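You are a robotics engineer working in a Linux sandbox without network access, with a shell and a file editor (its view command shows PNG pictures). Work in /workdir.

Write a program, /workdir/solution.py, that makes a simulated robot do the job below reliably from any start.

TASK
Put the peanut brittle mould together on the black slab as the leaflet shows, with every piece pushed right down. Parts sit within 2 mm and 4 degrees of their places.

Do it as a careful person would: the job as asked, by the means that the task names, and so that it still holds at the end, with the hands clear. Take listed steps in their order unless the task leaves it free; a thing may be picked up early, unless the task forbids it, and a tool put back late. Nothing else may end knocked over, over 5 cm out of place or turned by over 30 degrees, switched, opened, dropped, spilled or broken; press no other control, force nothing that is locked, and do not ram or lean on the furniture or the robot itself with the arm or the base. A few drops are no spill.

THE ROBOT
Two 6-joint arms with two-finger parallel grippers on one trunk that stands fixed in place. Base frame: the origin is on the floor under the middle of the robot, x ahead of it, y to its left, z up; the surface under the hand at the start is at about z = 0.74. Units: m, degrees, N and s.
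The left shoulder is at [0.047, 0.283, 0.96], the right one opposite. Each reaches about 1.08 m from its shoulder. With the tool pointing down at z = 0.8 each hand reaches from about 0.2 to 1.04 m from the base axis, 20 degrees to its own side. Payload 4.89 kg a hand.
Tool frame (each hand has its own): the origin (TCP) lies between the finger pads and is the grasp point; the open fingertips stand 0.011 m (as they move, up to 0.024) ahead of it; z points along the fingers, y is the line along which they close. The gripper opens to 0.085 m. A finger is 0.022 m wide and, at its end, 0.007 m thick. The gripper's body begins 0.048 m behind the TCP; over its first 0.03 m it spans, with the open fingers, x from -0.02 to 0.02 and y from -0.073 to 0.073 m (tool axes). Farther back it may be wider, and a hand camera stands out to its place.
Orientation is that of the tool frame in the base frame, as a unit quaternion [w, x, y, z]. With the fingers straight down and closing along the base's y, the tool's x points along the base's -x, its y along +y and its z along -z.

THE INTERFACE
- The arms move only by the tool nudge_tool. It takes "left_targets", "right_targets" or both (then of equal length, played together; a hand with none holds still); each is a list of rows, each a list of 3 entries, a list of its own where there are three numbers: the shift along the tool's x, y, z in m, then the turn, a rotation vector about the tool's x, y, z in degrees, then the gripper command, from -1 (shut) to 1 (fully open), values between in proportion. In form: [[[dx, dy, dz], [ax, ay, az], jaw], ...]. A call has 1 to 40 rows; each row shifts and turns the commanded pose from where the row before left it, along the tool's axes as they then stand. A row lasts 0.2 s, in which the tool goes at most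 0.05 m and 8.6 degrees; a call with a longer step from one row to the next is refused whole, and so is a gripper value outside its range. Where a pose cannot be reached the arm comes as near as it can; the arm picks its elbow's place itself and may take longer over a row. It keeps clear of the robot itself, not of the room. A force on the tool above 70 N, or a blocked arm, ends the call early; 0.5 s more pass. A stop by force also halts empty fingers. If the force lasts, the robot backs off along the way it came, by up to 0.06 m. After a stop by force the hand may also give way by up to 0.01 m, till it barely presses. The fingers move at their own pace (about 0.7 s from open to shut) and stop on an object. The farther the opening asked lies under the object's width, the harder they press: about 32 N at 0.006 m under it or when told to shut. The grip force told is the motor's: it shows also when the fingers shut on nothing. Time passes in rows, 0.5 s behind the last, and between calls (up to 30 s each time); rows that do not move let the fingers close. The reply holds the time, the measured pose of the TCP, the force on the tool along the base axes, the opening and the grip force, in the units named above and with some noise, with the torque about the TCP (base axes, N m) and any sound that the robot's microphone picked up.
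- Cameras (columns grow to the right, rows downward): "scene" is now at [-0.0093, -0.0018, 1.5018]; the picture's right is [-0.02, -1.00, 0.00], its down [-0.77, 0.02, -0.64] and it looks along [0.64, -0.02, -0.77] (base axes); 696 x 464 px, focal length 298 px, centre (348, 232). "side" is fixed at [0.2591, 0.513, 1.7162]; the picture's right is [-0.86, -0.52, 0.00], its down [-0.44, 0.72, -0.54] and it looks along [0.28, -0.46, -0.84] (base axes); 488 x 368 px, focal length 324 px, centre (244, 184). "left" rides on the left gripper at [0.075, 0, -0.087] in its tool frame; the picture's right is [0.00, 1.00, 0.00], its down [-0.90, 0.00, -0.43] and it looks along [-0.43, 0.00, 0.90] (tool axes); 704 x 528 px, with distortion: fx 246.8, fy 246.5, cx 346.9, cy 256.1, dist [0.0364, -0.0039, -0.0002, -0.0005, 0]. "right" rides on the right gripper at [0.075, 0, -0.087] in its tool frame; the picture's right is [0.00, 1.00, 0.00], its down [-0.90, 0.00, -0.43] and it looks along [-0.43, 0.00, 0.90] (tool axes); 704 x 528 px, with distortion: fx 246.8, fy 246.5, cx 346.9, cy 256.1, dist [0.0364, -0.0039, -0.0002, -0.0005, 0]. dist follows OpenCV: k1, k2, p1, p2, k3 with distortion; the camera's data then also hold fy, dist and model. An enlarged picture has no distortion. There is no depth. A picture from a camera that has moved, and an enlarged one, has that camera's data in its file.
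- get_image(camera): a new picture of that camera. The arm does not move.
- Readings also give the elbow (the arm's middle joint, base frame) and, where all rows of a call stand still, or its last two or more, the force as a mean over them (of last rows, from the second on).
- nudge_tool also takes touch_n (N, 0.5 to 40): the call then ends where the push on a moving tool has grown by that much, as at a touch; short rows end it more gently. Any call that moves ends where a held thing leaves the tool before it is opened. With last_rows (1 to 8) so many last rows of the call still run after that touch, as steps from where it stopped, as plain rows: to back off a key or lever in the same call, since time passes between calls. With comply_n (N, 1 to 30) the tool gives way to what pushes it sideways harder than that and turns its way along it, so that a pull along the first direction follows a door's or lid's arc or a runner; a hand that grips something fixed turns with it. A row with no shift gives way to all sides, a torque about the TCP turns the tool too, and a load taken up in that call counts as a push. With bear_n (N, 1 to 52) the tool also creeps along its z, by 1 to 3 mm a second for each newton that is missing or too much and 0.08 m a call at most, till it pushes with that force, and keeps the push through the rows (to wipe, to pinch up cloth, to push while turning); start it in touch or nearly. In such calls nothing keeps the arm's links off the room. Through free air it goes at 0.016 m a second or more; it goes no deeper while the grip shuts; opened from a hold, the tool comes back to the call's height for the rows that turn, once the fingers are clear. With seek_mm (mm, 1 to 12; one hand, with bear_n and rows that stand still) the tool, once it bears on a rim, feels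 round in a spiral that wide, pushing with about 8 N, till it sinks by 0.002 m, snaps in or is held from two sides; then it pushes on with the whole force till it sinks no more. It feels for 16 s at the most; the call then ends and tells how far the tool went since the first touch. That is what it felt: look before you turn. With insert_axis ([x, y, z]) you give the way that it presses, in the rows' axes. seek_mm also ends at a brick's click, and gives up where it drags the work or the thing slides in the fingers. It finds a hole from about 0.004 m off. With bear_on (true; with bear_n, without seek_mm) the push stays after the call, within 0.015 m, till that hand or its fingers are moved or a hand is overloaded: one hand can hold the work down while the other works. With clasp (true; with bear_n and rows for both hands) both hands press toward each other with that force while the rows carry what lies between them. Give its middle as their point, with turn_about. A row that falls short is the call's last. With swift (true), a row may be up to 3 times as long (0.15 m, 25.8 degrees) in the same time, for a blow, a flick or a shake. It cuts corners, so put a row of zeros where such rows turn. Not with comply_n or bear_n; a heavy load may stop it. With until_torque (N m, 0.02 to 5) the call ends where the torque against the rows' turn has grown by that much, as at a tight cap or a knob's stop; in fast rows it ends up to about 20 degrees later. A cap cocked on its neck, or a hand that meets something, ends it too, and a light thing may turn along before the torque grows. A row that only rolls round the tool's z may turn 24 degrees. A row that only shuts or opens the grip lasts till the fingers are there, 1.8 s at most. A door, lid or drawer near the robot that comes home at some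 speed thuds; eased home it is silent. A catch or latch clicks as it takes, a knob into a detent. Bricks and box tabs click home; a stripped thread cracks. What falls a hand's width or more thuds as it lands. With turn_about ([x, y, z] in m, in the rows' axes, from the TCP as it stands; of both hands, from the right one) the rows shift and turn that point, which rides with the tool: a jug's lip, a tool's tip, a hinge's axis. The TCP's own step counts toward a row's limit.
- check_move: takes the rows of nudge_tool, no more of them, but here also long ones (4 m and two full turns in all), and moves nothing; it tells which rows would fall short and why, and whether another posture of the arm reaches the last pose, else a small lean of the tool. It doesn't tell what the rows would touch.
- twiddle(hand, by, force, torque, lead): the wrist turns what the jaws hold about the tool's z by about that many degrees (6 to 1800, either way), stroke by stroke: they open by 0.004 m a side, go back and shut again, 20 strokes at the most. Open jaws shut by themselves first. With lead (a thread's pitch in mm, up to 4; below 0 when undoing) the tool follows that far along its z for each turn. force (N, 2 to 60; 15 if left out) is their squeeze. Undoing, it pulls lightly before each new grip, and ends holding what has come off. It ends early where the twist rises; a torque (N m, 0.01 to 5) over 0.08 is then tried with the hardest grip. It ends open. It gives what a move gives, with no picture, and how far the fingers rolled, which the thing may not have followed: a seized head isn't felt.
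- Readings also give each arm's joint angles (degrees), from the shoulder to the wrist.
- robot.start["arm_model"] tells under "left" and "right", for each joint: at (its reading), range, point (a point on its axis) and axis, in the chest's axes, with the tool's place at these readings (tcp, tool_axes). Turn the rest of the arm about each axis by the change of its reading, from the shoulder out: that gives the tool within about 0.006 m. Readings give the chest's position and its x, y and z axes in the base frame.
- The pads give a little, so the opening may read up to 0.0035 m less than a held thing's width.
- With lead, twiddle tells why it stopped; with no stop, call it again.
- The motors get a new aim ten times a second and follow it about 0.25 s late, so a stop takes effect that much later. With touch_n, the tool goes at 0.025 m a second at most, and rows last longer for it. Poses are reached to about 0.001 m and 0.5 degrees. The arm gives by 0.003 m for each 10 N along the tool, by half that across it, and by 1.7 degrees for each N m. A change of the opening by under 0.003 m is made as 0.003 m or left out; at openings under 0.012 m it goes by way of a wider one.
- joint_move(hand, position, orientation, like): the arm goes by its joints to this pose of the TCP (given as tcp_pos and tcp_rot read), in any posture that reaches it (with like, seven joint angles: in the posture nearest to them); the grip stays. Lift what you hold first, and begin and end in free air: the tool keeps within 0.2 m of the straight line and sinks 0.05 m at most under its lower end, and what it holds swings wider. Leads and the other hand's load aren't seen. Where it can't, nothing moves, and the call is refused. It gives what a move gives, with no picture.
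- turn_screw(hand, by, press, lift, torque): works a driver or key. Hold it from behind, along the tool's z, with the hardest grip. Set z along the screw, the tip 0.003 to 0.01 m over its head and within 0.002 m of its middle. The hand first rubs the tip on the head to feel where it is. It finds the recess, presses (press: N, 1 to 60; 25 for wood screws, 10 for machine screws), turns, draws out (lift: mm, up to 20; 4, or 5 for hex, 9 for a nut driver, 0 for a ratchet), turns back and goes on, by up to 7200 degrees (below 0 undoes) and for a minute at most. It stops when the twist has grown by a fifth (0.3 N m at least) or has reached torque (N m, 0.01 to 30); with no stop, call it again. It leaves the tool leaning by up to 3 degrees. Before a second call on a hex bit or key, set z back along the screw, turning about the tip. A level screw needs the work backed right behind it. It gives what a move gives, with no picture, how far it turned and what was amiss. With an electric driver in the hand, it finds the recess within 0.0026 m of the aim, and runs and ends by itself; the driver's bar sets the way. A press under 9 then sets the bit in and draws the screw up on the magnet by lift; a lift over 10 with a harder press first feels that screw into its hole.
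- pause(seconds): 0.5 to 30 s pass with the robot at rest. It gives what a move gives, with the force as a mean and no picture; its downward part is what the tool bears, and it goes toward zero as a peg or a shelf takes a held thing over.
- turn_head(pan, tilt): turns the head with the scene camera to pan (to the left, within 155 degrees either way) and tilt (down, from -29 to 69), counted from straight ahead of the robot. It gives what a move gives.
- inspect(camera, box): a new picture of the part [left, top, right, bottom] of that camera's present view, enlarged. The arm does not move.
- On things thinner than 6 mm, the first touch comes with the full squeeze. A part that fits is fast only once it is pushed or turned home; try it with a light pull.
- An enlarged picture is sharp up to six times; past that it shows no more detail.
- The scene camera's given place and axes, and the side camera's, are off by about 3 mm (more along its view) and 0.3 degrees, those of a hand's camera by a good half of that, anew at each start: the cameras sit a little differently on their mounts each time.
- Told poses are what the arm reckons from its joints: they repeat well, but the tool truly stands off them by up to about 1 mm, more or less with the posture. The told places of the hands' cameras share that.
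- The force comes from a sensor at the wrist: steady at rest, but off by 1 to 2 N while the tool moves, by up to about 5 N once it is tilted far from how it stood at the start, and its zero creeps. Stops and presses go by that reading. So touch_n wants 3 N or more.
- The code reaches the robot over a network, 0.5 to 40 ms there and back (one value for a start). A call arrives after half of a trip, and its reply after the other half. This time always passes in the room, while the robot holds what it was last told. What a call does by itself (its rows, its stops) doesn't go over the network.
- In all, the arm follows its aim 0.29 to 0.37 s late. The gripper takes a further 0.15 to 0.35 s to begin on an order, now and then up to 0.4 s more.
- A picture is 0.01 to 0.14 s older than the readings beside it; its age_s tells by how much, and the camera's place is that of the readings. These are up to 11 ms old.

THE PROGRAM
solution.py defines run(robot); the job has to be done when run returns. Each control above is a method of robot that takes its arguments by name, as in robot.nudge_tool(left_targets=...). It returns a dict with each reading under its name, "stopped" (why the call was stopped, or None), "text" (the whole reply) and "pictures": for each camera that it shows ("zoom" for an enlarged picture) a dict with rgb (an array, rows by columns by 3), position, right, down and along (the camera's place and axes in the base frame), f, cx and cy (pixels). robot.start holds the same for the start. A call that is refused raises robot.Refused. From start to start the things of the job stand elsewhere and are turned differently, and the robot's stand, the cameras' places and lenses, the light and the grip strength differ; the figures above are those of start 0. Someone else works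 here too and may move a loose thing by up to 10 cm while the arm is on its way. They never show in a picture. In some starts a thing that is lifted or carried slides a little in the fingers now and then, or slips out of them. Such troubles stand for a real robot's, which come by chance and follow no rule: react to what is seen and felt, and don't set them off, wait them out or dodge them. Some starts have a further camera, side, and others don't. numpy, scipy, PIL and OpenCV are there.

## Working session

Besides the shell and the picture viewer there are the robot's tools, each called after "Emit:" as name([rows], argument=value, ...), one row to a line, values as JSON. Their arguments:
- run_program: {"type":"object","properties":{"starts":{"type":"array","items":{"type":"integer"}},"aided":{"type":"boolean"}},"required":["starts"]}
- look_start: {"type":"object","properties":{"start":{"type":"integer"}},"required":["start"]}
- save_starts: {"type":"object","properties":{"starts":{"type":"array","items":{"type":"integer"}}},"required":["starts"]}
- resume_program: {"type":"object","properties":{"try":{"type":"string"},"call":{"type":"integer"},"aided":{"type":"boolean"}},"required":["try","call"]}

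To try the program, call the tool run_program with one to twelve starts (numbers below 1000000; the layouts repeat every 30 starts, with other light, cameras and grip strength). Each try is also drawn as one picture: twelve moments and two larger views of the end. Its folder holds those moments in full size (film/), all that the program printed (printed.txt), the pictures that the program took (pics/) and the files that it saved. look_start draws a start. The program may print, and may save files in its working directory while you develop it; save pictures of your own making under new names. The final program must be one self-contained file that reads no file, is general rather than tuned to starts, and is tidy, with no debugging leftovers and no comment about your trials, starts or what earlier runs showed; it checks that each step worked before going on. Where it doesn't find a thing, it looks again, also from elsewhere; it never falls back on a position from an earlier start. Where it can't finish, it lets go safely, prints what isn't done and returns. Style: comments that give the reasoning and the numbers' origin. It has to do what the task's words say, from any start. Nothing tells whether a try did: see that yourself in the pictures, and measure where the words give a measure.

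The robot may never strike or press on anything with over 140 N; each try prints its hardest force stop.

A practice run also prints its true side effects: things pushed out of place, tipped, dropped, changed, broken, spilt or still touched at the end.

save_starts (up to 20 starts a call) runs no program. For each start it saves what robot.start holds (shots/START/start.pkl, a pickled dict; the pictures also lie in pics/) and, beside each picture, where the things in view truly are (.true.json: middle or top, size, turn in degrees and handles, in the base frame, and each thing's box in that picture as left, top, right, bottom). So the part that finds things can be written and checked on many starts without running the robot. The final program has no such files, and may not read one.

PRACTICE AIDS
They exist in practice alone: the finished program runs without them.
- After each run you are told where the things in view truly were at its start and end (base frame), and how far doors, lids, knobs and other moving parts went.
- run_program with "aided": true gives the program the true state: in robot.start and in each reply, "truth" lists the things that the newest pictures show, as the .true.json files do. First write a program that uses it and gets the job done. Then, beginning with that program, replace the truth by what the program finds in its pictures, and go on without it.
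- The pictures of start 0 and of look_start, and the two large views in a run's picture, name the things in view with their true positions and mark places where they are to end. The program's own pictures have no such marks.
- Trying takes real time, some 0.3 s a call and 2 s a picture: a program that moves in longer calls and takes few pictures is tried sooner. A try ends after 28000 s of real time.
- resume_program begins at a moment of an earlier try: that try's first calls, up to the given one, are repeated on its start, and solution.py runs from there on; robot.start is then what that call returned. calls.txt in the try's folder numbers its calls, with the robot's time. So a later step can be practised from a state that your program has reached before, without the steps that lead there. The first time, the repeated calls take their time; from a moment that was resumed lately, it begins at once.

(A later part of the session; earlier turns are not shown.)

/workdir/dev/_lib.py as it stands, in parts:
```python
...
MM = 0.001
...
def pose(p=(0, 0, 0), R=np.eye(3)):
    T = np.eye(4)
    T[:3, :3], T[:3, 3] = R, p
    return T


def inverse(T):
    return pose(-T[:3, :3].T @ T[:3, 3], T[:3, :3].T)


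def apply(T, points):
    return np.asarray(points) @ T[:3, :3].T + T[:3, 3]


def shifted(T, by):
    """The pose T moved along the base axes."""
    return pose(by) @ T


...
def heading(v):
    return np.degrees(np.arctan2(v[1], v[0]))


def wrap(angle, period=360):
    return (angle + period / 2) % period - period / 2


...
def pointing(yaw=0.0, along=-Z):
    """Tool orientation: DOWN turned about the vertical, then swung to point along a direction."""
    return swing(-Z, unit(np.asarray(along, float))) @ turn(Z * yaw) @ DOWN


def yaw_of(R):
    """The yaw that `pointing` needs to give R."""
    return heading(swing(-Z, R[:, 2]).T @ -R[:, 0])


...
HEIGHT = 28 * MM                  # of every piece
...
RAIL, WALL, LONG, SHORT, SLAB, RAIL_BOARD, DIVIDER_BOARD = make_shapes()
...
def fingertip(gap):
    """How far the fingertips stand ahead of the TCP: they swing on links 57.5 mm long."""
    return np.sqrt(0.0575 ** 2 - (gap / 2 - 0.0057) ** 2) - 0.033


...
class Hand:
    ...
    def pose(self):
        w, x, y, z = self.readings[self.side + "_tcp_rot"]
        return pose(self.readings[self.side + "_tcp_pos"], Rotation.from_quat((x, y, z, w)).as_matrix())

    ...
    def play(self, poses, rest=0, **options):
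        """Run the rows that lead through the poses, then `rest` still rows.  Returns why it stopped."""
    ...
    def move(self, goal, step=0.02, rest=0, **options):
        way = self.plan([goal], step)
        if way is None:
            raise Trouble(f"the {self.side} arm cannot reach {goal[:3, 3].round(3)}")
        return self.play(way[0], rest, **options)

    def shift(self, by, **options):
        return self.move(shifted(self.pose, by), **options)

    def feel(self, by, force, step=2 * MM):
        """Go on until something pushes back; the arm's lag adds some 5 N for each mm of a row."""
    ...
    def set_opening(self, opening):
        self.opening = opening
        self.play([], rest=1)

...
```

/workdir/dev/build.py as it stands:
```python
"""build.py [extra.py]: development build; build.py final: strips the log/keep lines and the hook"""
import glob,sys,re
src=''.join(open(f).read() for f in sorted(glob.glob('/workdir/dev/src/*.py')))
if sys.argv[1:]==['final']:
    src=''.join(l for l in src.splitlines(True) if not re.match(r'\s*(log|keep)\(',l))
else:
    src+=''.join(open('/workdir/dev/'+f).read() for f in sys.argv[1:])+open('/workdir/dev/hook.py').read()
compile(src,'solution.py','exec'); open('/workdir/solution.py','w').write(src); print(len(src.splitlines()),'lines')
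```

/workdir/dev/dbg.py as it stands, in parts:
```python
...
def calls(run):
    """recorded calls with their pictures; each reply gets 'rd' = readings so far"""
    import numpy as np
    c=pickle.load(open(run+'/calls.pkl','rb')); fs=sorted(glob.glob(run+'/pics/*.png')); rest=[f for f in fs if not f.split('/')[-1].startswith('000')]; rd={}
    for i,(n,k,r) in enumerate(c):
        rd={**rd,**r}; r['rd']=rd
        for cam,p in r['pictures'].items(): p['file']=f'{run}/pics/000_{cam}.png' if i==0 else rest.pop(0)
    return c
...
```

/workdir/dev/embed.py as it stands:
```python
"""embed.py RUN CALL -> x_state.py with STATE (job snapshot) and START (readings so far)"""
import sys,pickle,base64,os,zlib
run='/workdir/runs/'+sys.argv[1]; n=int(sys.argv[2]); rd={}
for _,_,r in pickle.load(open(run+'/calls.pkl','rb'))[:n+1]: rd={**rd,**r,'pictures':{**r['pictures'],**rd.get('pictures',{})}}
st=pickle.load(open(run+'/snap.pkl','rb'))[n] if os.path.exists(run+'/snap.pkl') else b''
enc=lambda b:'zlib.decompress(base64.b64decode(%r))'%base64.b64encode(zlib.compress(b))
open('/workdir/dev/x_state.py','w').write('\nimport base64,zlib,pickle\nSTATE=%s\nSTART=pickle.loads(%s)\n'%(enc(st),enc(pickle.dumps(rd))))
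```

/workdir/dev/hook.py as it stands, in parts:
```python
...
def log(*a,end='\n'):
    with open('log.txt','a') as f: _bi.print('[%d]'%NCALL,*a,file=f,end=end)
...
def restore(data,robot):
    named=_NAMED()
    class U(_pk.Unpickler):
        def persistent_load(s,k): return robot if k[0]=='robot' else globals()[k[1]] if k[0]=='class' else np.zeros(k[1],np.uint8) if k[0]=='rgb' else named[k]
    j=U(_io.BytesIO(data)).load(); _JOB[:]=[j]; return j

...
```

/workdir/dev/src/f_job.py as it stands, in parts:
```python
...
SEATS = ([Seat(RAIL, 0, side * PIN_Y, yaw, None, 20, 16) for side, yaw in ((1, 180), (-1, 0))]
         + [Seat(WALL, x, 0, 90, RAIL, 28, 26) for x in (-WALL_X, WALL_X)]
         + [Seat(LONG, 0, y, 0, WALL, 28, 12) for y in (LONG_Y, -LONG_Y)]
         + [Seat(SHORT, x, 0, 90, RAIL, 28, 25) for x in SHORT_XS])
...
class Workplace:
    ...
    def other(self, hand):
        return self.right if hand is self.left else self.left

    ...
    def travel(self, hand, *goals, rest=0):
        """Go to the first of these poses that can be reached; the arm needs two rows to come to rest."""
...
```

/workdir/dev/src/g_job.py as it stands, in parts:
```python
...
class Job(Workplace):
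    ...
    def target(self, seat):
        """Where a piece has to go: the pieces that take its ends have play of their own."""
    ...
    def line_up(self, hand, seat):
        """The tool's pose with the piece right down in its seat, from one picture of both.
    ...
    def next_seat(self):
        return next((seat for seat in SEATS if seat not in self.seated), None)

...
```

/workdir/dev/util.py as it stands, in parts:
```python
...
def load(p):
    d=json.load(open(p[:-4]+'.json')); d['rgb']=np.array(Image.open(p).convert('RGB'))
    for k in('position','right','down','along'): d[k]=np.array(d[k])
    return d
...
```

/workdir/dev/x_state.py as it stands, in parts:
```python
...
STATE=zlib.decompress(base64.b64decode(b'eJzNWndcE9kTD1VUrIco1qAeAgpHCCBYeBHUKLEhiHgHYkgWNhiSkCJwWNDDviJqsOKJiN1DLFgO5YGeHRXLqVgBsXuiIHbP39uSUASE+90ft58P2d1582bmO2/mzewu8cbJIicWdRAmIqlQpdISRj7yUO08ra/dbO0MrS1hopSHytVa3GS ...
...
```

```bash
cd /workdir; python3 - <<'EOF'
import pickle,glob,collections
c=pickle.load(open('runs/031_start0/calls.pkl','rb'))
print([k for k in c[80][2].keys()])
for n in (79,80,100,101): print(n,c[n][0],{k:v for k,v in c[n][1].items() if 'targets' not in k},'\n',c[n][2]['text'][:330].replace('\n',' | '),'\n')
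keys=collections.Counter()
for f in glob.glob('runs/0[23]*/calls.pkl'):
    for i,(n,k,r) in enumerate(pickle.load(open(f,'rb'))):
        for key in r:
            if 'sound' in key or 'hear' in key or 'mic' in key: keys[(key,str(r[key])[:70])]+=1
print(keys.most_common(12))
EOF
cat runs/031_start0/calls.txt | sed -n 74,104p | cut -c1-150
```

```text
['stopped', 'text', 'time_s', 'left_tcp_pos', 'left_tcp_rot', 'left_wrist_force', 'left_torque', 'left_finger_gap', 'left_grasp_force', 'left_joint angles', 'left_elbow', 'right_tcp_pos', 'right_tcp_rot', 'right_wrist_force', 'right_torque', 'right_finger_gap', 'right_grasp_force', 'right_joint angles', 'right_elbow', "right joints allow a turn about the tool's z of", 'chest position', 'chest axes', 'head pan, tilt', 'truth', 'pictures']
79 nudge_tool {'touch_n': 9} 
 time_s: 167.9 | left_tcp_pos: [0.4192, 0.4051, 1.0681] | left_tcp_rot: [0.002, 0.002, 1.0, -0.003] | left_wrist_force: [-0.7, 0.1, -0.5] | left_torque: [-0.03, -0.11, 0.0] | left_finger_gap: 0.0847 | left_grasp_force: 0.2 | left_joint angles: [-19.8, -21.7, 0.0, 118.3, 96.7, 89.7, -19.9] | left_elbow: [-0.085, 0.3601, 1.355] | right_tcp_pos: [0.6 

80 nudge_tool {} 
 time_s: 169.1 | left_tcp_pos: [0.419, 0.4051, 1.0682] | left_tcp_rot: [0.002, 0.002, 1.0, -0.003] | left_wrist_force: [-0.9, 0.3, -0.5] | left_torque: [-0.04, -0.12, 0.0] | left_finger_gap: 0.0847 | left_grasp_force: 0.1 | left_joint angles: [-19.8, -21.7, 0.0, 118.3, 96.7, 89.7, -19.9] | left_elbow: [-0.085, 0.3601, 1.355] | right_tcp_pos: [0.6, 

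100 nudge_tool {'touch_n': 9} 
 time_s: 206.6 | left_tcp_pos: [0.4189, 0.4052, 1.0682] | left_tcp_rot: [0.002, 0.002, 1.0, -0.003] | left_wrist_force: [-0.8, -0.4, -0.2] | left_torque: [0.05, -0.11, -0.01] | left_finger_gap: 0.0847 | left_grasp_force: 0.2 | left_joint angles: [-19.8, -21.7, 0.0, 118.3, 96.7, 89.7, -19.9] | left_elbow: [-0.085, 0.3601, 1.355] | right_tcp_pos: [0 

101 nudge_tool {} 
 time_s: 207.8 | left_tcp_pos: [0.4188, 0.4053, 1.0683] | left_tcp_rot: [0.002, 0.002, 1.0, -0.003] | left_wrist_force: [-1.0, -0.4, -0.2] | left_torque: [0.05, -0.14, 0.0] | left_finger_gap: 0.0847 | left_grasp_force: 0.1 | left_joint angles: [-19.8, -21.7, 0.0, 118.3, 96.7, 89.7, -19.9] | left_elbow: [-0.085, 0.3601, 1.355] | right_tcp_pos: [0.6 

[]
74 156.2 s nudge_tool
75 161.4 s nudge_tool
76 161.4 s inspect
77 164.1 s nudge_tool
78 165.1 s nudge_tool
79 167.9 s nudge_tool
80 169.1 s nudge_tool
81 170.7 s nudge_tool
82 172.4 s nudge_tool
83 173.8 s nudge_tool
84 177.4 s nudge_tool
85 178.4 s nudge_tool
86 180.8 s nudge_tool
87 180.8 s inspect
88 185.4 s nudge_tool
89 185.4 s inspect
90 188.2 s nudge_tool
91 188.3 s inspect
92 189.4 s nudge_tool
93 192.4 s nudge_tool
94 193.6 s nudge_tool
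95 196.0 s nudge_tool
96 200.4 s nudge_tool
97 200.4 s inspect
98 202.9 s nudge_tool
99 203.9 s nudge_tool
100 206.6 s nudge_tool
101 207.8 s nudge_tool
102 209.4 s nudge_tool
103 211.2 s nudge_tool
104 212.6 s nudge_tool
```

```bash
cd /workdir; cat > dev/x_probe.py <<'EOF'

def run(robot):
    job=restore(STATE,robot); job.readings.update(robot.start); h=next(h for h in job.hands if h.held); seat=job.next_seat()
    def truth(tag):
        r=robot.get_image(camera='scene'); F=inverse(job.slab.T); out=[]
        for t in r['truth']:
            p=apply(F,t['centre'])
            if t['name'].split()[-1] in('rail','wall','divider') and abs(p[0])<.17 and abs(p[1])<.12:
                k=min((k for k in SEATS if k.shape.name in t['name']),key=lambda k:np.linalg.norm(k.T[:2,3]-p[:2]))
                out.append((SEATS.index(k),'%s%d t%s %d-%d|'%(k.shape.name[0],SEATS.index(k),t['tilt'],*[round(z*1000)-758 for z in t['foot_top_z']])))
        log(tag,*[x for _,x in sorted(out)])
    piece=h.held; down=job.line_up(h,seat)
    height=lambda:h.pose[2,3]-down[2,3]
    st=lambda:'h%.1f F%s T%.2f'%(height()/MM,(h.pose[:3,:3].T@h.force).round(1),(h.pose[:3,:3].T@h.readings[h.side+'_torque'])[1])
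    def stroke(to,rows,**k):
        d=to-height(); h.play([shifted(h.pose,Z*d*(i+1)/rows) for i in range(rows)],rest=1,**k); truth('stroke '+st())
    def enter(): h.feel(Z*(22*MM-height()),9,MM); truth('enter '+st())
    def release():
        piece.T,h.held=job.target(seat),None; job.seated[seat]=piece; h.set_opening(h.gap+0.013); h.shift(0.045*Z); truth('released')
    def tip_over(along=0):
        nonlocal down
        place,now=job.slab.T@seat.T,yaw_of(h.pose[:3,:3]); tip=apply(place,(along,-3.5*MM,HEIGHT/2+fingertip(0)))
        down=pose(tip,pointing(now+wrap(heading(place[:3,0])-now,180))); h.opening=0; job.travel(h,shifted(down,0.04*Z),rest=2)
        if h.gap>1.5*MM: h.set_opening(0)
    def off(): h.shift(0.02*Z); truth('END')
    for _ in range(2): h.move(shifted(down,Z*(seat.entry+6*MM)),step=4*MM,rest=1)
    log(PLAN); exec(PLAN)
EOF
cat > dev/pb.sh <<'EOF'
#!/bin/bash
# pb.sh RUN CALL 'plan'
cd /workdir; python3 dev/embed.py $1 $2; printf 'PLAN=%s\n' "$(python3 -c 'import sys;print(repr(sys.argv[1]))' "$3")" >> dev/x_state.py; python3 dev/build.py x_state.py x_probe.py >/dev/null
EOF
chmod +x dev/pb.sh; dev/pb.sh 031_start0 95 'stroke(-4*MM,10); release()'
```

```text
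(no output)
```

Emit:
resume_program(try="031_start0", call=95, aided=true)

```text
start 0: the program ran to its end; ended at 210 s after 9 calls; force stops 0; side effects: none; picture: runs/032_start0/film.png
truly, at the start (base frame, m): stone slab middle [0.603, 0.045, 0.759], turned -88.0 degrees; grooved rail middle [0.663, 0.458, 0.76], turned -18.0 degrees; grooved rail middle [0.651, 0.349, 0.764], turned 179.0 degrees; long divider middle [0.649, 0.301, 0.764], turned -1.0 degrees; long divider middle [0.648, 0.257, 0.764], turned -1.0 degrees; end wall middle [0.637, -0.372, 0.764], turned -8.0 degrees; end wall middle [0.588, -0.479, 0.759], turned 44.0 degrees; short divider middle [0.664, -0.177, 0.764], turned -8.0 degrees; short divider middle [0.659, -0.216, 0.764], turned -8.0 degrees; short divider middle [0.653, -0.255, 0.764], turned -8.0 degrees; short divider middle [0.648, -0.293, 0.764], turned -8.0 degrees; short divider middle [0.642, -0.332, 0.764], turned -8.0 degrees; divider board middle [0.647, -0.296, 0.75], turned -98.0 degrees; rail board middle [0.65, 0.331, 0.75], turned -91.0 degrees; leaflet middle [0.918, 0.047, 0.873], turned -89.0 degrees
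truly, at the end (base frame, m): stone slab middle [0.603, 0.045, 0.759], turned -88.0 degrees; grooved rail middle [0.53, 0.042, 0.772], turned 92.0 degrees; grooved rail middle [0.677, 0.048, 0.772], turned -88.0 degrees; long divider middle [0.649, 0.301, 0.764], turned -1.0 degrees; long divider middle [0.648, 0.257, 0.764], turned -1.0 degrees; end wall middle [0.599, 0.153, 0.772], turned 2.0 degrees; end wall middle [0.608, -0.063, 0.775], turned 2.0 degrees; short divider middle [0.664, -0.177, 0.764], turned -8.0 degrees; short divider middle [0.659, -0.216, 0.764], turned -8.0 degrees; short divider middle [0.653, -0.255, 0.764], turned -8.0 degrees; short divider middle [0.648, -0.293, 0.764], turned -8.0 degrees; short divider middle [0.642, -0.332, 0.764], turned -8.0 degrees; divider board middle [0.647, -0.296, 0.75], turned -98.0 degrees; leaflet middle [0.918, 0.047, 0.873], turned -89.0 degrees; rail board middle [0.65, 0.331, 0.75], turned -91.0 degrees
```

```bash
cd /workdir; tail -n +3 runs/032_start0/log.txt | cut -c1-170; dev/pb.sh 031_start0 95 'stroke(-4*MM,1); release()'
```

```text
[4] stroke(-4*MM,10); release()
[6] stroke h0.0 F[ 2.2 -1.  -6.9] T-0.21 r0 t3 0-35| r1 t0 0-28| e2 t3 0-34| e3 t0 0-28|
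[9] released r0 t0 0-29| r1 t0 0-28| e2 t0 0-28| e3 t3 0-34|
[9] real 22 cpu 0 sim 210.1
```

```bash
cd /workdir; ls runs | tail -4; tail -n 1 dev/x_state.py | cut -c1-100; grep -c "PLAN" solution.py; tail -n +3 runs/032_start0/log.txt | cut -c1-170; python3 - <<'EOF'
import pickle
c=pickle.load(open('/workdir/runs/032_start0/calls.pkl','rb'))
for i in (6,9):
    for t in c[i][2]['truth']:
        if t['name'] in('grooved rail','end wall'): print(i,t['name'],t['centre'],t['tilt'],t['foot_top_z'])
EOF
```

```text
030_start0
031_start0
031_start1
032_start0
PLAN='stroke(-4*MM,1); release()'
2
[4] stroke(-4*MM,10); release()
[6] stroke h0.0 F[ 2.2 -1.  -6.9] T-0.21 r0 t3 0-35| r1 t0 0-28| e2 t3 0-34| e3 t0 0-28|
[9] released r0 t0 0-29| r1 t0 0-28| e2 t0 0-28| e3 t3 0-34|
[9] real 22 cpu 0 sim 210.1
6 grooved rail [0.53, 0.042, 0.772] 0 [0.758, 0.786]
6 grooved rail [0.676, 0.048, 0.775] 3 [0.758, 0.793]
6 end wall [0.599, 0.153, 0.775] 3 [0.758, 0.792]
6 end wall [0.607, -0.063, 0.772] 0 [0.758, 0.786]
9 grooved rail [0.53, 0.042, 0.772] 0 [0.758, 0.786]
9 grooved rail [0.677, 0.048, 0.772] 0 [0.758, 0.787]
9 end wall [0.599, 0.153, 0.772] 0 [0.758, 0.786]
9 end wall [0.608, -0.063, 0.775] 3 [0.758, 0.792]
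```

```bash
cd /workdir; cat > dev/tr.py <<'EOF'
"""tr.py RUN a b : truth of the mould per call (aided runs)"""
import pickle,sys,numpy as np
c=pickle.load(open('/workdir/runs/%s/calls.pkl'%sys.argv[1],'rb')); last=None
slab=next(t for _,_,r in c for t in r.get('truth',[]) if t['name']=='stone slab'); s=np.array(slab['centre'])
for i in range(int(sys.argv[2]),min(int(sys.argv[3])+1,len(c))):
    n,k,r=c[i]; out=[]
    for t in r.get('truth',[]):
        d=np.array(t['centre'])-s
        if t['name'].split()[-1] in('rail','wall','divider') and abs(d[0])<.12 and abs(d[1])<.17:
            out.append('%s(%d,%d) t%d %d-%d|'%(t['name'][0],round(d[0]*1e3),round(d[1]*1e3),t['tilt'],*[round(z*1e3)-758 for z in t['foot_top_z']]))
    out=' '.join(sorted(out))
    if out!=last: print(i,n,r.get('time_s'),out)
    last=out
EOF
python3 dev/tr.py 031_start0 76 108; python3 dev/tr.py 031_start1 78 143;  python3 dev/tr.py 032_start0 0 9
```

```text
76 inspect None e(10,109) t1 49-79| g(-72,-3) t0 0-28| g(73,3) t0 0-28|
77 nudge_tool 164.1 e(-2,108) t0 34-63| g(-72,-3) t0 0-28| g(73,3) t0 0-28|
78 nudge_tool 165.1 e(-3,107) t0 34-62| g(-72,-3) t0 0-28| g(73,3) t0 0-28|
79 nudge_tool 167.9 e(-3,108) t0 24-52| g(-72,-3) t0 0-28| g(73,3) t0 0-28|
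80 nudge_tool 169.1 e(-4,108) t0 0-28| g(-73,-3) t0 0-28| g(74,3) t0 0-28|
96 nudge_tool 200.4 e(-4,108) t0 0-28| e(19,-109) t0 47-75| g(-73,-3) t0 0-28| g(74,3) t0 0-28|
98 nudge_tool 202.9 e(-4,108) t0 0-28| e(5,-108) t1 33-62| g(-73,-3) t0 0-28| g(74,3) t0 0-28|
100 nudge_tool 206.6 e(-4,108) t0 0-28| e(5,-108) t0 24-52| g(-73,-3) t0 0-28| g(74,3) t0 0-28|
101 nudge_tool 207.8 e(-3,108) t0 0-29| e(6,-108) t0 0-28| g(-72,-3) t4 0-29| g(74,3) t0 0-28|
78 nudge_tool 169.5 e(7,108) t1 34-64| g(-73,5) t0 0-28| g(72,-5) t0 0-28|
79 nudge_tool 172.6 e(7,108) t0 22-50| g(-73,5) t0 0-28| g(72,-5) t2 0-29|
80 nudge_tool 173.4 e(7,108) t0 22-51| g(-73,5) t0 0-28| g(72,-5) t2 0-29|
81 nudge_tool 174.7 e(7,108) t0 0-28| g(-74,5) t0 0-28| g(73,-5) t0 0-28|
108 nudge_tool 231.6 e(5,-110) t1 46-77| e(7,108) t0 0-28| g(-74,5) t0 0-28| g(73,-5) t0 0-28|
110 nudge_tool 234.2 e(-7,-107) t1 32-63| e(7,108) t0 0-28| g(-74,5) t0 0-28| g(73,-5) t0 0-28|
111 nudge_tool 235.2 e(-7,-107) t1 32-64| e(7,108) t0 0-28| g(-74,5) t0 0-28| g(73,-5) t0 0-28|
112 nudge_tool 238.1 e(-7,-108) t1 24-54| e(7,108) t0 0-29| g(-74,5) t0 0-28| g(73,-5) t0 0-28|
113 nudge_tool 239.0 e(-7,-108) t1 24-54| e(7,108) t0 0-28| g(-74,5) t0 0-28| g(73,-5) t0 0-28|
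114 nudge_tool 240.2 e(-7,-108) t0 2-30| e(7,108) t0 0-29| g(-73,5) t3 0-29| g(73,-5) t0 0-28|
115 nudge_tool 241.9 e(-7,-108) t0 2-31| e(7,108) t0 0-29| g(-73,5) t3 0-29| g(73,-5) t0 0-28|
118 nudge_tool 248.8 e(-7,-108) t1 0-30| e(7,108) t0 0-29| g(-73,5) t3 0-29| g(73,-5) t1 0-28|
130 nudge_tool 270.2 e(-7,-108) t1 0-30| e(7,108) t0 0-29| g(-73,5) t3 0-29| g(73,-5) t1 0-28| l(24,12) t0 47-75|
132 nudge_tool 272.9 e(-7,-108) t1 0-30| e(7,108) t0 0-29| g(-73,5) t3 0-29| g(73,-5) t1 0-28| l(21,-1) t0 34-62|
133 nudge_tool 273.9 e(-7,-108) t1 0-30| e(7,108) t0 0-29| g(-73,5) t3 0-29| g(73,-5) t1 0-28| l(21,-2) t0 33-61|
134 nudge_tool 279.6 e(-7,-108) t2 0-29| e(7,108) t1 0-29| g(-73,5) t4 0-29| g(73,-5) t0 0-28| l(21,-1) t1 9-40|
135 nudge_tool 280.5 e(-7,-108) t2 0-29| e(7,108) t1 0-29| g(-73,5) t4 0-29| g(73,-5) t0 0-28| l(21,-1) t1 8-40|
136 nudge_tool 281.8 e(-7,-108) t1 0-29| e(7,108) t2 0-29| g(-73,5) t4 0-29| g(73,-5) t0 0-28| l(21,-1) t0 0-28|
0 start 196.0 e(-4,108) t0 0-28| g(-73,-3) t0 0-28| g(74,3) t0 0-28|
1 nudge_tool 200.4 e(-4,108) t0 0-28| e(19,-108) t0 47-75| g(-73,-3) t0 0-28| g(74,3) t0 0-28|
3 nudge_tool 202.9 e(-4,108) t0 0-28| e(6,-109) t1 34-63| g(-73,-3) t0 0-28| g(74,3) t0 0-28|
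4 nudge_tool 203.9 e(-4,108) t0 0-28| e(5,-108) t1 32-62| g(-73,-3) t0 0-28| g(74,3) t0 0-28|
5 nudge_tool 206.7 e(-4,108) t3 0-34| e(4,-108) t0 0-28| g(-73,-3) t0 0-28| g(73,3) t3 0-35|
7 nudge_tool 208.3 e(-4,108) t0 0-28| e(5,-108) t3 0-34| g(-73,-3) t0 0-28| g(74,3) t0 0-29|
```

```bash
cd /workdir
cat > dev/x_probe.py <<'EOF'

def run(robot):
    job=restore(STATE,robot); job.readings.update(robot.start); L,R=job.left,job.right
    def truth(tag):
        F=inverse(job.slab.T); out=[]
        for t in job.readings['truth']:
            p=apply(F,t['centre'])
            if t['name'].split()[-1] in('rail','wall','divider') and abs(p[0])<.17 and abs(p[1])<.12:
                k=min((k for k in SEATS if k.shape.name in t['name']),key=lambda k:np.linalg.norm(k.T[:2,3]-p[:2]))
                out.append((SEATS.index(k),'%s%d t%s %d-%d|'%(k.shape.name[0],SEATS.index(k),t['tilt'],*[round(z*1000)-758 for z in t['foot_top_z']])))
        log(tag,*[x for _,x in sorted(out)])
    def over(h,seat,along,aside,turned=0):
        place,now=job.slab.T@seat.T,yaw_of(h.pose[:3,:3]); tip=apply(place,(along,aside,HEIGHT/2+fingertip(0)))
        T=pose(tip,pointing(now+wrap(heading(place[:3,0])+turned-now,180))); h.opening=0; job.travel(h,shifted(T,0.02*Z),rest=2)
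        if h.gap>1.5*MM: h.set_opening(0)
        return tip[2]
    def hold(h,seat,y,force=45,out=3,aside=0):
        place=job.slab.T@seat.T; z=over(h,seat,y*np.sign(place[1,0]),aside,90); zero=h.force; h.rel=lambda:(place[:3,:3].T@(h.force-zero)).round(1)
        h.feel(-0.03*Z,5,MM); truth('touch %.1f'%((h.pose[2,3]-z)/MM))
        for _ in range(4):
            miss=place[:3,:3]@(0,out,force)-(h.force-zero)
            h.play([shifted(h.pose,-miss*(0.13*MM,0.13*MM,0.27*MM)*k) for k in (0.33,0.67,1)],rest=2)
            truth('  hold %.1f F%s T%.2f'%((h.pose[2,3]-z)/MM,h.rel(),place[:3,0]@h.readings[h.side+'_torque']))
    def press(h,seat,along=0,forces=(25,40)):
        z=over(h,seat,along,-3.5*MM); o=job.other(h)
        def light():
            h.feel(Z*(z-4*MM-h.pose[2,3]),4,MM); truth('light %.1f'%((h.pose[2,3]-z)/MM)); return h.pose[2,3]-z
        light()
        for f in forces:
            h.feel(Z*(z-8*MM-f*0.3*MM-h.pose[2,3]),f,1.5*MM); truth('  press %d %.1f %s'%(f,(h.pose[2,3]-z)/MM,o.rel() if hasattr(o,'rel') else ''))
            h.shift(0.012*Z)
            if light()<0.7*MM: break
        h.shift(0.03*Z)
    def let_go(h): h.shift(0.045*Z); truth('END')
    log(PLAN); truth('start'); exec(PLAN)
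EOF
dev/pb.sh 031_start0 108 'job.travel(R,pose((*job.slab.centre[:2]+(0,-0.15),0.9),DOWN)); hold(L,SEATS[1],0.085); press(R,SEATS[3]); let_go(L)'
```

```text
(no output)
```

Emit:
resume_program(try="031_start0", call=108, aided=true)

```text
start 0: the program crashed; ended at 225 s after 2 calls; force stops 0; side effects: none; picture: runs/033_start0/film.png
truly, at the start (base frame, m): stone slab middle [0.603, 0.045, 0.759], turned -88.0 degrees; grooved rail middle [0.663, 0.458, 0.76], turned -18.0 degrees; grooved rail middle [0.651, 0.349, 0.764], turned 179.0 degrees; long divider middle [0.649, 0.301, 0.764], turned -1.0 degrees; long divider middle [0.648, 0.257, 0.764], turned -1.0 degrees; end wall middle [0.637, -0.372, 0.764], turned -8.0 degrees; end wall middle [0.588, -0.479, 0.759], turned 44.0 degrees; short divider middle [0.664, -0.177, 0.764], turned -8.0 degrees; short divider middle [0.659, -0.216, 0.764], turned -8.0 degrees; short divider middle [0.653, -0.255, 0.764], turned -8.0 degrees; short divider middle [0.648, -0.293, 0.764], turned -8.0 degrees; short divider middle [0.642, -0.332, 0.764], turned -8.0 degrees; divider board middle [0.647, -0.296, 0.75], turned -98.0 degrees; rail board middle [0.65, 0.331, 0.75], turned -91.0 degrees; leaflet middle [0.918, 0.047, 0.873], turned -89.0 degrees
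truly, at the end (base frame, m): stone slab middle [0.603, 0.045, 0.759], turned -88.0 degrees; grooved rail middle [0.531, 0.042, 0.773], turned 92.0 degrees; grooved rail middle [0.677, 0.048, 0.772], turned -88.0 degrees; long divider middle [0.649, 0.301, 0.764], turned -1.0 degrees; long divider middle [0.648, 0.257, 0.764], turned -1.0 degrees; end wall middle [0.6, 0.153, 0.773], turned 2.0 degrees; end wall middle [0.609, -0.063, 0.772], turned 3.0 degrees; short divider middle [0.664, -0.177, 0.764], turned -8.0 degrees; short divider middle [0.659, -0.216, 0.764], turned -8.0 degrees; short divider middle [0.653, -0.255, 0.764], turned -8.0 degrees; short divider middle [0.648, -0.293, 0.764], turned -8.0 degrees; short divider middle [0.642, -0.332, 0.764], turned -8.0 degrees; divider board middle [0.647, -0.296, 0.75], turned -98.0 degrees; rail board middle [0.65, 0.331, 0.75], turned -91.0 degrees; leaflet middle [0.918, 0.047, 0.873], turned -89.0 degrees
Traceback (most recent call last):
  File "solution.py", line 1695, in run
    try: _run(rec)
         ~~~~^^^^^
  File "solution.py", line 1659, in run
    log(PLAN); truth('start'); exec(PLAN)
                               ~~~~^^^^^^
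  File "<string>", line 1, in <module>
  File "solution.py", line 1643, in hold
    h.feel(-0.03*Z,5,MM); truth('touch %.1f'%((h.pose[2,3]-z)/MM))
    ~~~~~~^^^^^^^^^^^^^^
  File "solution.py", line 877, in feel
    stopped = self.play(way, touch_n=force)
  File "solution.py", line 859, in play
    stopped = self.note(self.robot.nudge_tool(**{self.side + "_targets": rows[first:first + 40]}, **options))
                        ~~~~~~~~~~~~~~~~~~~~~^^^^^^^^^^^^^^^^^^^^^^^^^^^^^^^^^^^^^^^^^^^^^^^^^^^^^^^^^^^^^^^
  File "solution.py", line 1687, in f
    snapshot(); r=getattr(s._r,n)(**k); s.calls.append((n,k,s._strip(r))); s.t=r.get('time_s',s.t)
    ~~~~~~~~^^
  File "solution.py", line 1716, in snapshot
    f=_io.BytesIO(); P(f).dump(j); _SNAP[NCALL]=f.getvalue()
                     ~~~~~~~~~^^^
AttributeError: Can't get local object 'run.<locals>.hold.<locals>.<lambda>'
```

```bash
cd /workdir; cat runs/033_start0/log.txt | cut -c1-170
```

```text
[0] job.travel(R,pose((*job.slab.centre[:2]+(0,-0.15),0.9),DOWN)); hold(L,SEATS[1],0.085); press(R,SEATS[3]); let_go(L)
[0] start r0 t0 0-28| r1 t4 0-29| e2 t0 0-29| e3 t0 0-28|
[2] Traceback (most recent call last):
  File "solution.py", line 1695, in run
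    try: _run(rec)
         ~~~~^^^^^
  File "solution.py", line 1659, in run
    log(PLAN); truth('start'); exec(PLAN)
                               ~~~~^^^^^^
  File "<string>", line 1, in <module>
  File "solution.py", line 1643, in hold
    h.feel(-0.03*Z,5,MM); truth('touch %.1f'%((h.pose[2,3]-z)/MM))
    ~~~~~~^^^^^^^^^^^^^^
  File "solution.py", line 877, in feel
    stopped = self.play(way, touch_n=force)
  File "solution.py", line 859, in play
    stopped = self.note(self.robot.nudge_tool(**{self.side + "_targets": rows[first:first + 40]}, **options))
                        ~~~~~~~~~~~~~~~~~~~~~^^^^^^^^^^^^^^^^^^^^^^^^^^^^^^^^^^^^^^^^^^^^^^^^^^^^^^^^^^^^^^^
  File "solution.py", line 1687, in f
    snapshot(); r=getattr(s._r,n)(**k); s.calls.append((n,k,s._strip(r))); s.t=r.get('time_s',s.t)
    ~~~~~~~~^^
  File "solution.py", line 1716, in snapshot
    f=_io.BytesIO(); P(f).dump(j); _SNAP[NCALL]=f.getvalue()
                     ~~~~~~~~~^^^
AttributeError: Can't get local object 'run.<locals>.hold.<locals>.<lambda>'

[2] real 5 cpu 0 sim 225.0
```

```bash
cd /workdir; ls dev; cat dev/x_probe.py; cat dev/pb.sh; cat dev/hook.py
```

```text
_lib.py
build.py
dbg.py
embed.py
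hook.py
lib0.py
mont.py
pb.sh
src
src_bak_ctx6
t1.py
t10.py
t11.py
t12.py
t13.py
t14.py
t2.py
t3.py
t4.py
t5.py
t6.py
t7.py
t8.py
t9.py
tr.py
util.py
x_base.py
x_cam.py
x_fine.py
x_go.py
x_look.py
x_probe.py
x_state.py
x_survey.py

def run(robot):
    job=restore(STATE,robot); job.readings.update(robot.start); L,R=job.left,job.right
    def truth(tag):
        F=inverse(job.slab.T); out=[]
        for t in job.readings['truth']:
            p=apply(F,t['centre'])
            if t['name'].split()[-1] in('rail','wall','divider') and abs(p[0])<.17 and abs(p[1])<.12:
                k=min((k for k in SEATS if k.shape.name in t['name']),key=lambda k:np.linalg.norm(k.T[:2,3]-p[:2]))
                out.append((SEATS.index(k),'%s%d t%s %d-%d|'%(k.shape.name[0],SEATS.index(k),t['tilt'],*[round(z*1000)-758 for z in t['foot_top_z']])))
        log(tag,*[x for _,x in sorted(out)])
    def over(h,seat,along,aside,turned=0):
        place,now=job.slab.T@seat.T,yaw_of(h.pose[:3,:3]); tip=apply(place,(along,aside,HEIGHT/2+fingertip(0)))
        T=pose(tip,pointing(now+wrap(heading(place[:3,0])+turned-now,180))); h.opening=0; job.travel(h,shifted(T,0.02*Z),rest=2)
        if h.gap>1.5*MM: h.set_opening(0)
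        return tip[2]
    def hold(h,seat,y,force=45,out=3,aside=0):
        place=job.slab.T@seat.T; z=over(h,seat,y*np.sign(place[1,0]),aside,90); zero=h.force; h.rel=lambda:(place[:3,:3].T@(h.force-zero)).round(1)
        h.feel(-0.03*Z,5,MM); truth('touch %.1f'%((h.pose[2,3]-z)/MM))
        for _ in range(4):
            miss=place[:3,:3]@(0,out,force)-(h.force-zero)
            h.play([shifted(h.pose,-miss*(0.13*MM,0.13*MM,0.27*MM)*k) for k in (0.33,0.67,1)],rest=2)
            truth('  hold %.1f F%s T%.2f'%((h.pose[2,3]-z)/MM,h.rel(),place[:3,0]@h.readings[h.side+'_torque']))
    def press(h,seat,along=0,forces=(25,40)):
        z=over(h,seat,along,-3.5*MM); o=job.other(h)
        def light():
            h.feel(Z*(z-4*MM-h.pose[2,3]),4,MM); truth('light %.1f'%((h.pose[2,3]-z)/MM)); return h.pose[2,3]-z
        light()
        for f in forces:
            h.feel(Z*(z-8*MM-f*0.3*MM-h.pose[2,3]),f,1.5*MM); truth('  press %d %.1f %s'%(f,(h.pose[2,3]-z)/MM,o.rel() if hasattr(o,'rel') else ''))
            h.shift(0.012*Z)
            if light()<0.7*MM: break
        h.shift(0.03*Z)
    def let_go(h): h.shift(0.045*Z); truth('END')
    log(PLAN); truth('start'); exec(PLAN)
#!/bin/bash
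# pb.sh RUN CALL 'plan'
cd /workdir; python3 dev/embed.py $1 $2; printf 'PLAN=%s\n' "$(python3 -c 'import sys;print(repr(sys.argv[1]))' "$3")" >> dev/x_state.py; python3 dev/build.py x_state.py x_probe.py >/dev/null


# ---- development hook: records every reply, logs to a file
import pickle as _pk, time as _tm, builtins as _bi, traceback as _tb
_run=run
def log(*a,end='\n'):
    with open('log.txt','a') as f: _bi.print('[%d]'%NCALL,*a,file=f,end=end)
def show(b):
    R=b.T[:3,:3]
    return '%-13s %s yaw %7.2f pitch %5.2f roll %6.2f'%(b.shape.name,(b.centre*1000).round(1),heading(R[:,0]),np.degrees(np.arcsin(R[2,0])),np.degrees(np.arctan2(R[2,1],R[2,2])))
_K=[]
def state(job):
    d=lambda b:(b.shape.name,b.T.copy())
    return dict(slab=d(job.slab),boards=[d(b) for b in job.boards.values()],leaflet=job.leaflet,loose=[d(b) for b in job.loose],seated={SEATS.index(k):d(b) for k,b in job.seated.items()},room=job.room,
        hands={h.side:dict(correction=h.correction,y_limit=h.y_limit,opening=h.opening,held=h.held and d(h.held),grip=h.grip,pose=h.pose) for h in job.hands})
def keep(tag,views,job):
    _K.append(dict(tag=tag,call=NCALL,views=[(v._n,v.T.copy(),v._hid,v._cast) for v in views],state=state(job)))
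_vi=View.__init__
def _vinit(s,picture,correction=np.eye(4),hidden_by=(),cast=1.0):
    _vi(s,picture,correction,hidden_by,cast); s._n=NCALL; s._hid=list(hidden_by); s._cast=cast
View.__init__=_vinit
class _Rec:
    def __init__(s,r): s._r=r; s.start=r.start; s.Refused=r.Refused; s.calls=[('start',{},s._strip(r.start))]; s.t=0
    def _strip(s,d):
        d=dict(d); d['pictures']={k:{a:b for a,b in v.items() if a!='rgb'} for k,v in d.get('pictures',{}).items()}; return d
    def __getattr__(s,n):
        def f(**k):
            snapshot(); r=getattr(s._r,n)(**k); s.calls.append((n,k,s._strip(r))); s.t=r.get('time_s',s.t)
            global NCALL; NCALL=len(s.calls)-1
            if r.get('stopped') and 'as much as was asked' not in r['stopped']: log('      STOP t',s.t,r['stopped'][:110])
            return r
        return f
NCALL=0
def run(robot):
    rec=_Rec(robot); t=_tm.time(); c=_tm.process_time()
    try: _run(rec)
    except Exception: log(_tb.format_exc()); raise
    finally:
        _pk.dump(rec.calls,open('calls.pkl','wb')); _pk.dump(_K,open('keep.pkl','wb')); _pk.dump(_SNAP,open('snap.pkl','wb')); log('real',round(_tm.time()-t),'cpu',round(_tm.process_time()-c),'sim',rec.t)

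# ---- snapshots of the job, one before each call, for resuming
import io as _io
_NAMED=lambda:{**{('shape',s.name):s for s in (RAIL,WALL,LONG,SHORT,SLAB,RAIL_BOARD,DIVIDER_BOARD)},**{('seat',i):s for i,s in enumerate(SEATS)}}
_JOB=[];_SNAP={}
_wi=Workplace.__init__
def _winit(s,robot): _wi(s,robot); _JOB[:]=[s]
Workplace.__init__=_winit
def snapshot():
    if not _JOB: return
    j=_JOB[0]; ids={id(v):k for k,v in _NAMED().items()}
    class P(_pk.Pickler):
        def persistent_id(s,o):
            if id(o) in ids: return ids[id(o)]
            if o is j.robot: return ('robot',)
            if isinstance(o,type) and o.__name__ in('Body','Hand','Chain','Job','Workplace'): return ('class',o.__name__)
            if isinstance(o,np.ndarray) and o.ndim==3 and o.dtype==np.uint8: return ('rgb',o.shape)
    f=_io.BytesIO(); P(f).dump(j); _SNAP[NCALL]=f.getvalue()
def restore(data,robot):
    named=_NAMED()
    class U(_pk.Unpickler):
        def persistent_load(s,k): return robot if k[0]=='robot' else globals()[k[1]] if k[0]=='class' else np.zeros(k[1],np.uint8) if k[0]=='rgb' else named[k]
    j=U(_io.BytesIO(data)).load(); _JOB[:]=[j]; return j

# ---- truth after each look at the mould (aided runs)
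_cm=Workplace.check_mould
def _check(s,views):
    out=_cm(s,views); T=s.robot.calls[-1][2].get('truth')
    slab=[t for t in T or [] if t['name']=='stone slab']
    if slab:
        F=inverse(pose(slab[0]['centre'],s.slab.T[:3,:3])); txt=[]
        for t in T:
            p=apply(F,t['centre'])
            if t['name'].split()[-1] in('rail','wall','divider') and abs(p[0])<.17 and abs(p[1])<.12:
                seat=min((k for k in SEATS if k.shape.name in t['name']),key=lambda k:np.linalg.norm(k.T[:2,3]-p[:2]))
                d=(p[:2]-seat.T[:2,3])/MM
                txt.append((SEATS.index(seat),'%s%d(%.0f %.0f %.0f t%s)'%(seat.shape.name[0],SEATS.index(seat),*d,t['centre'][2]*1000-772,t['tilt'])))
        log('   TRUE',slab[0]['centre'][:2],*[x for _,x in sorted(txt)])
    return out
Workplace.check_mould=_check
```

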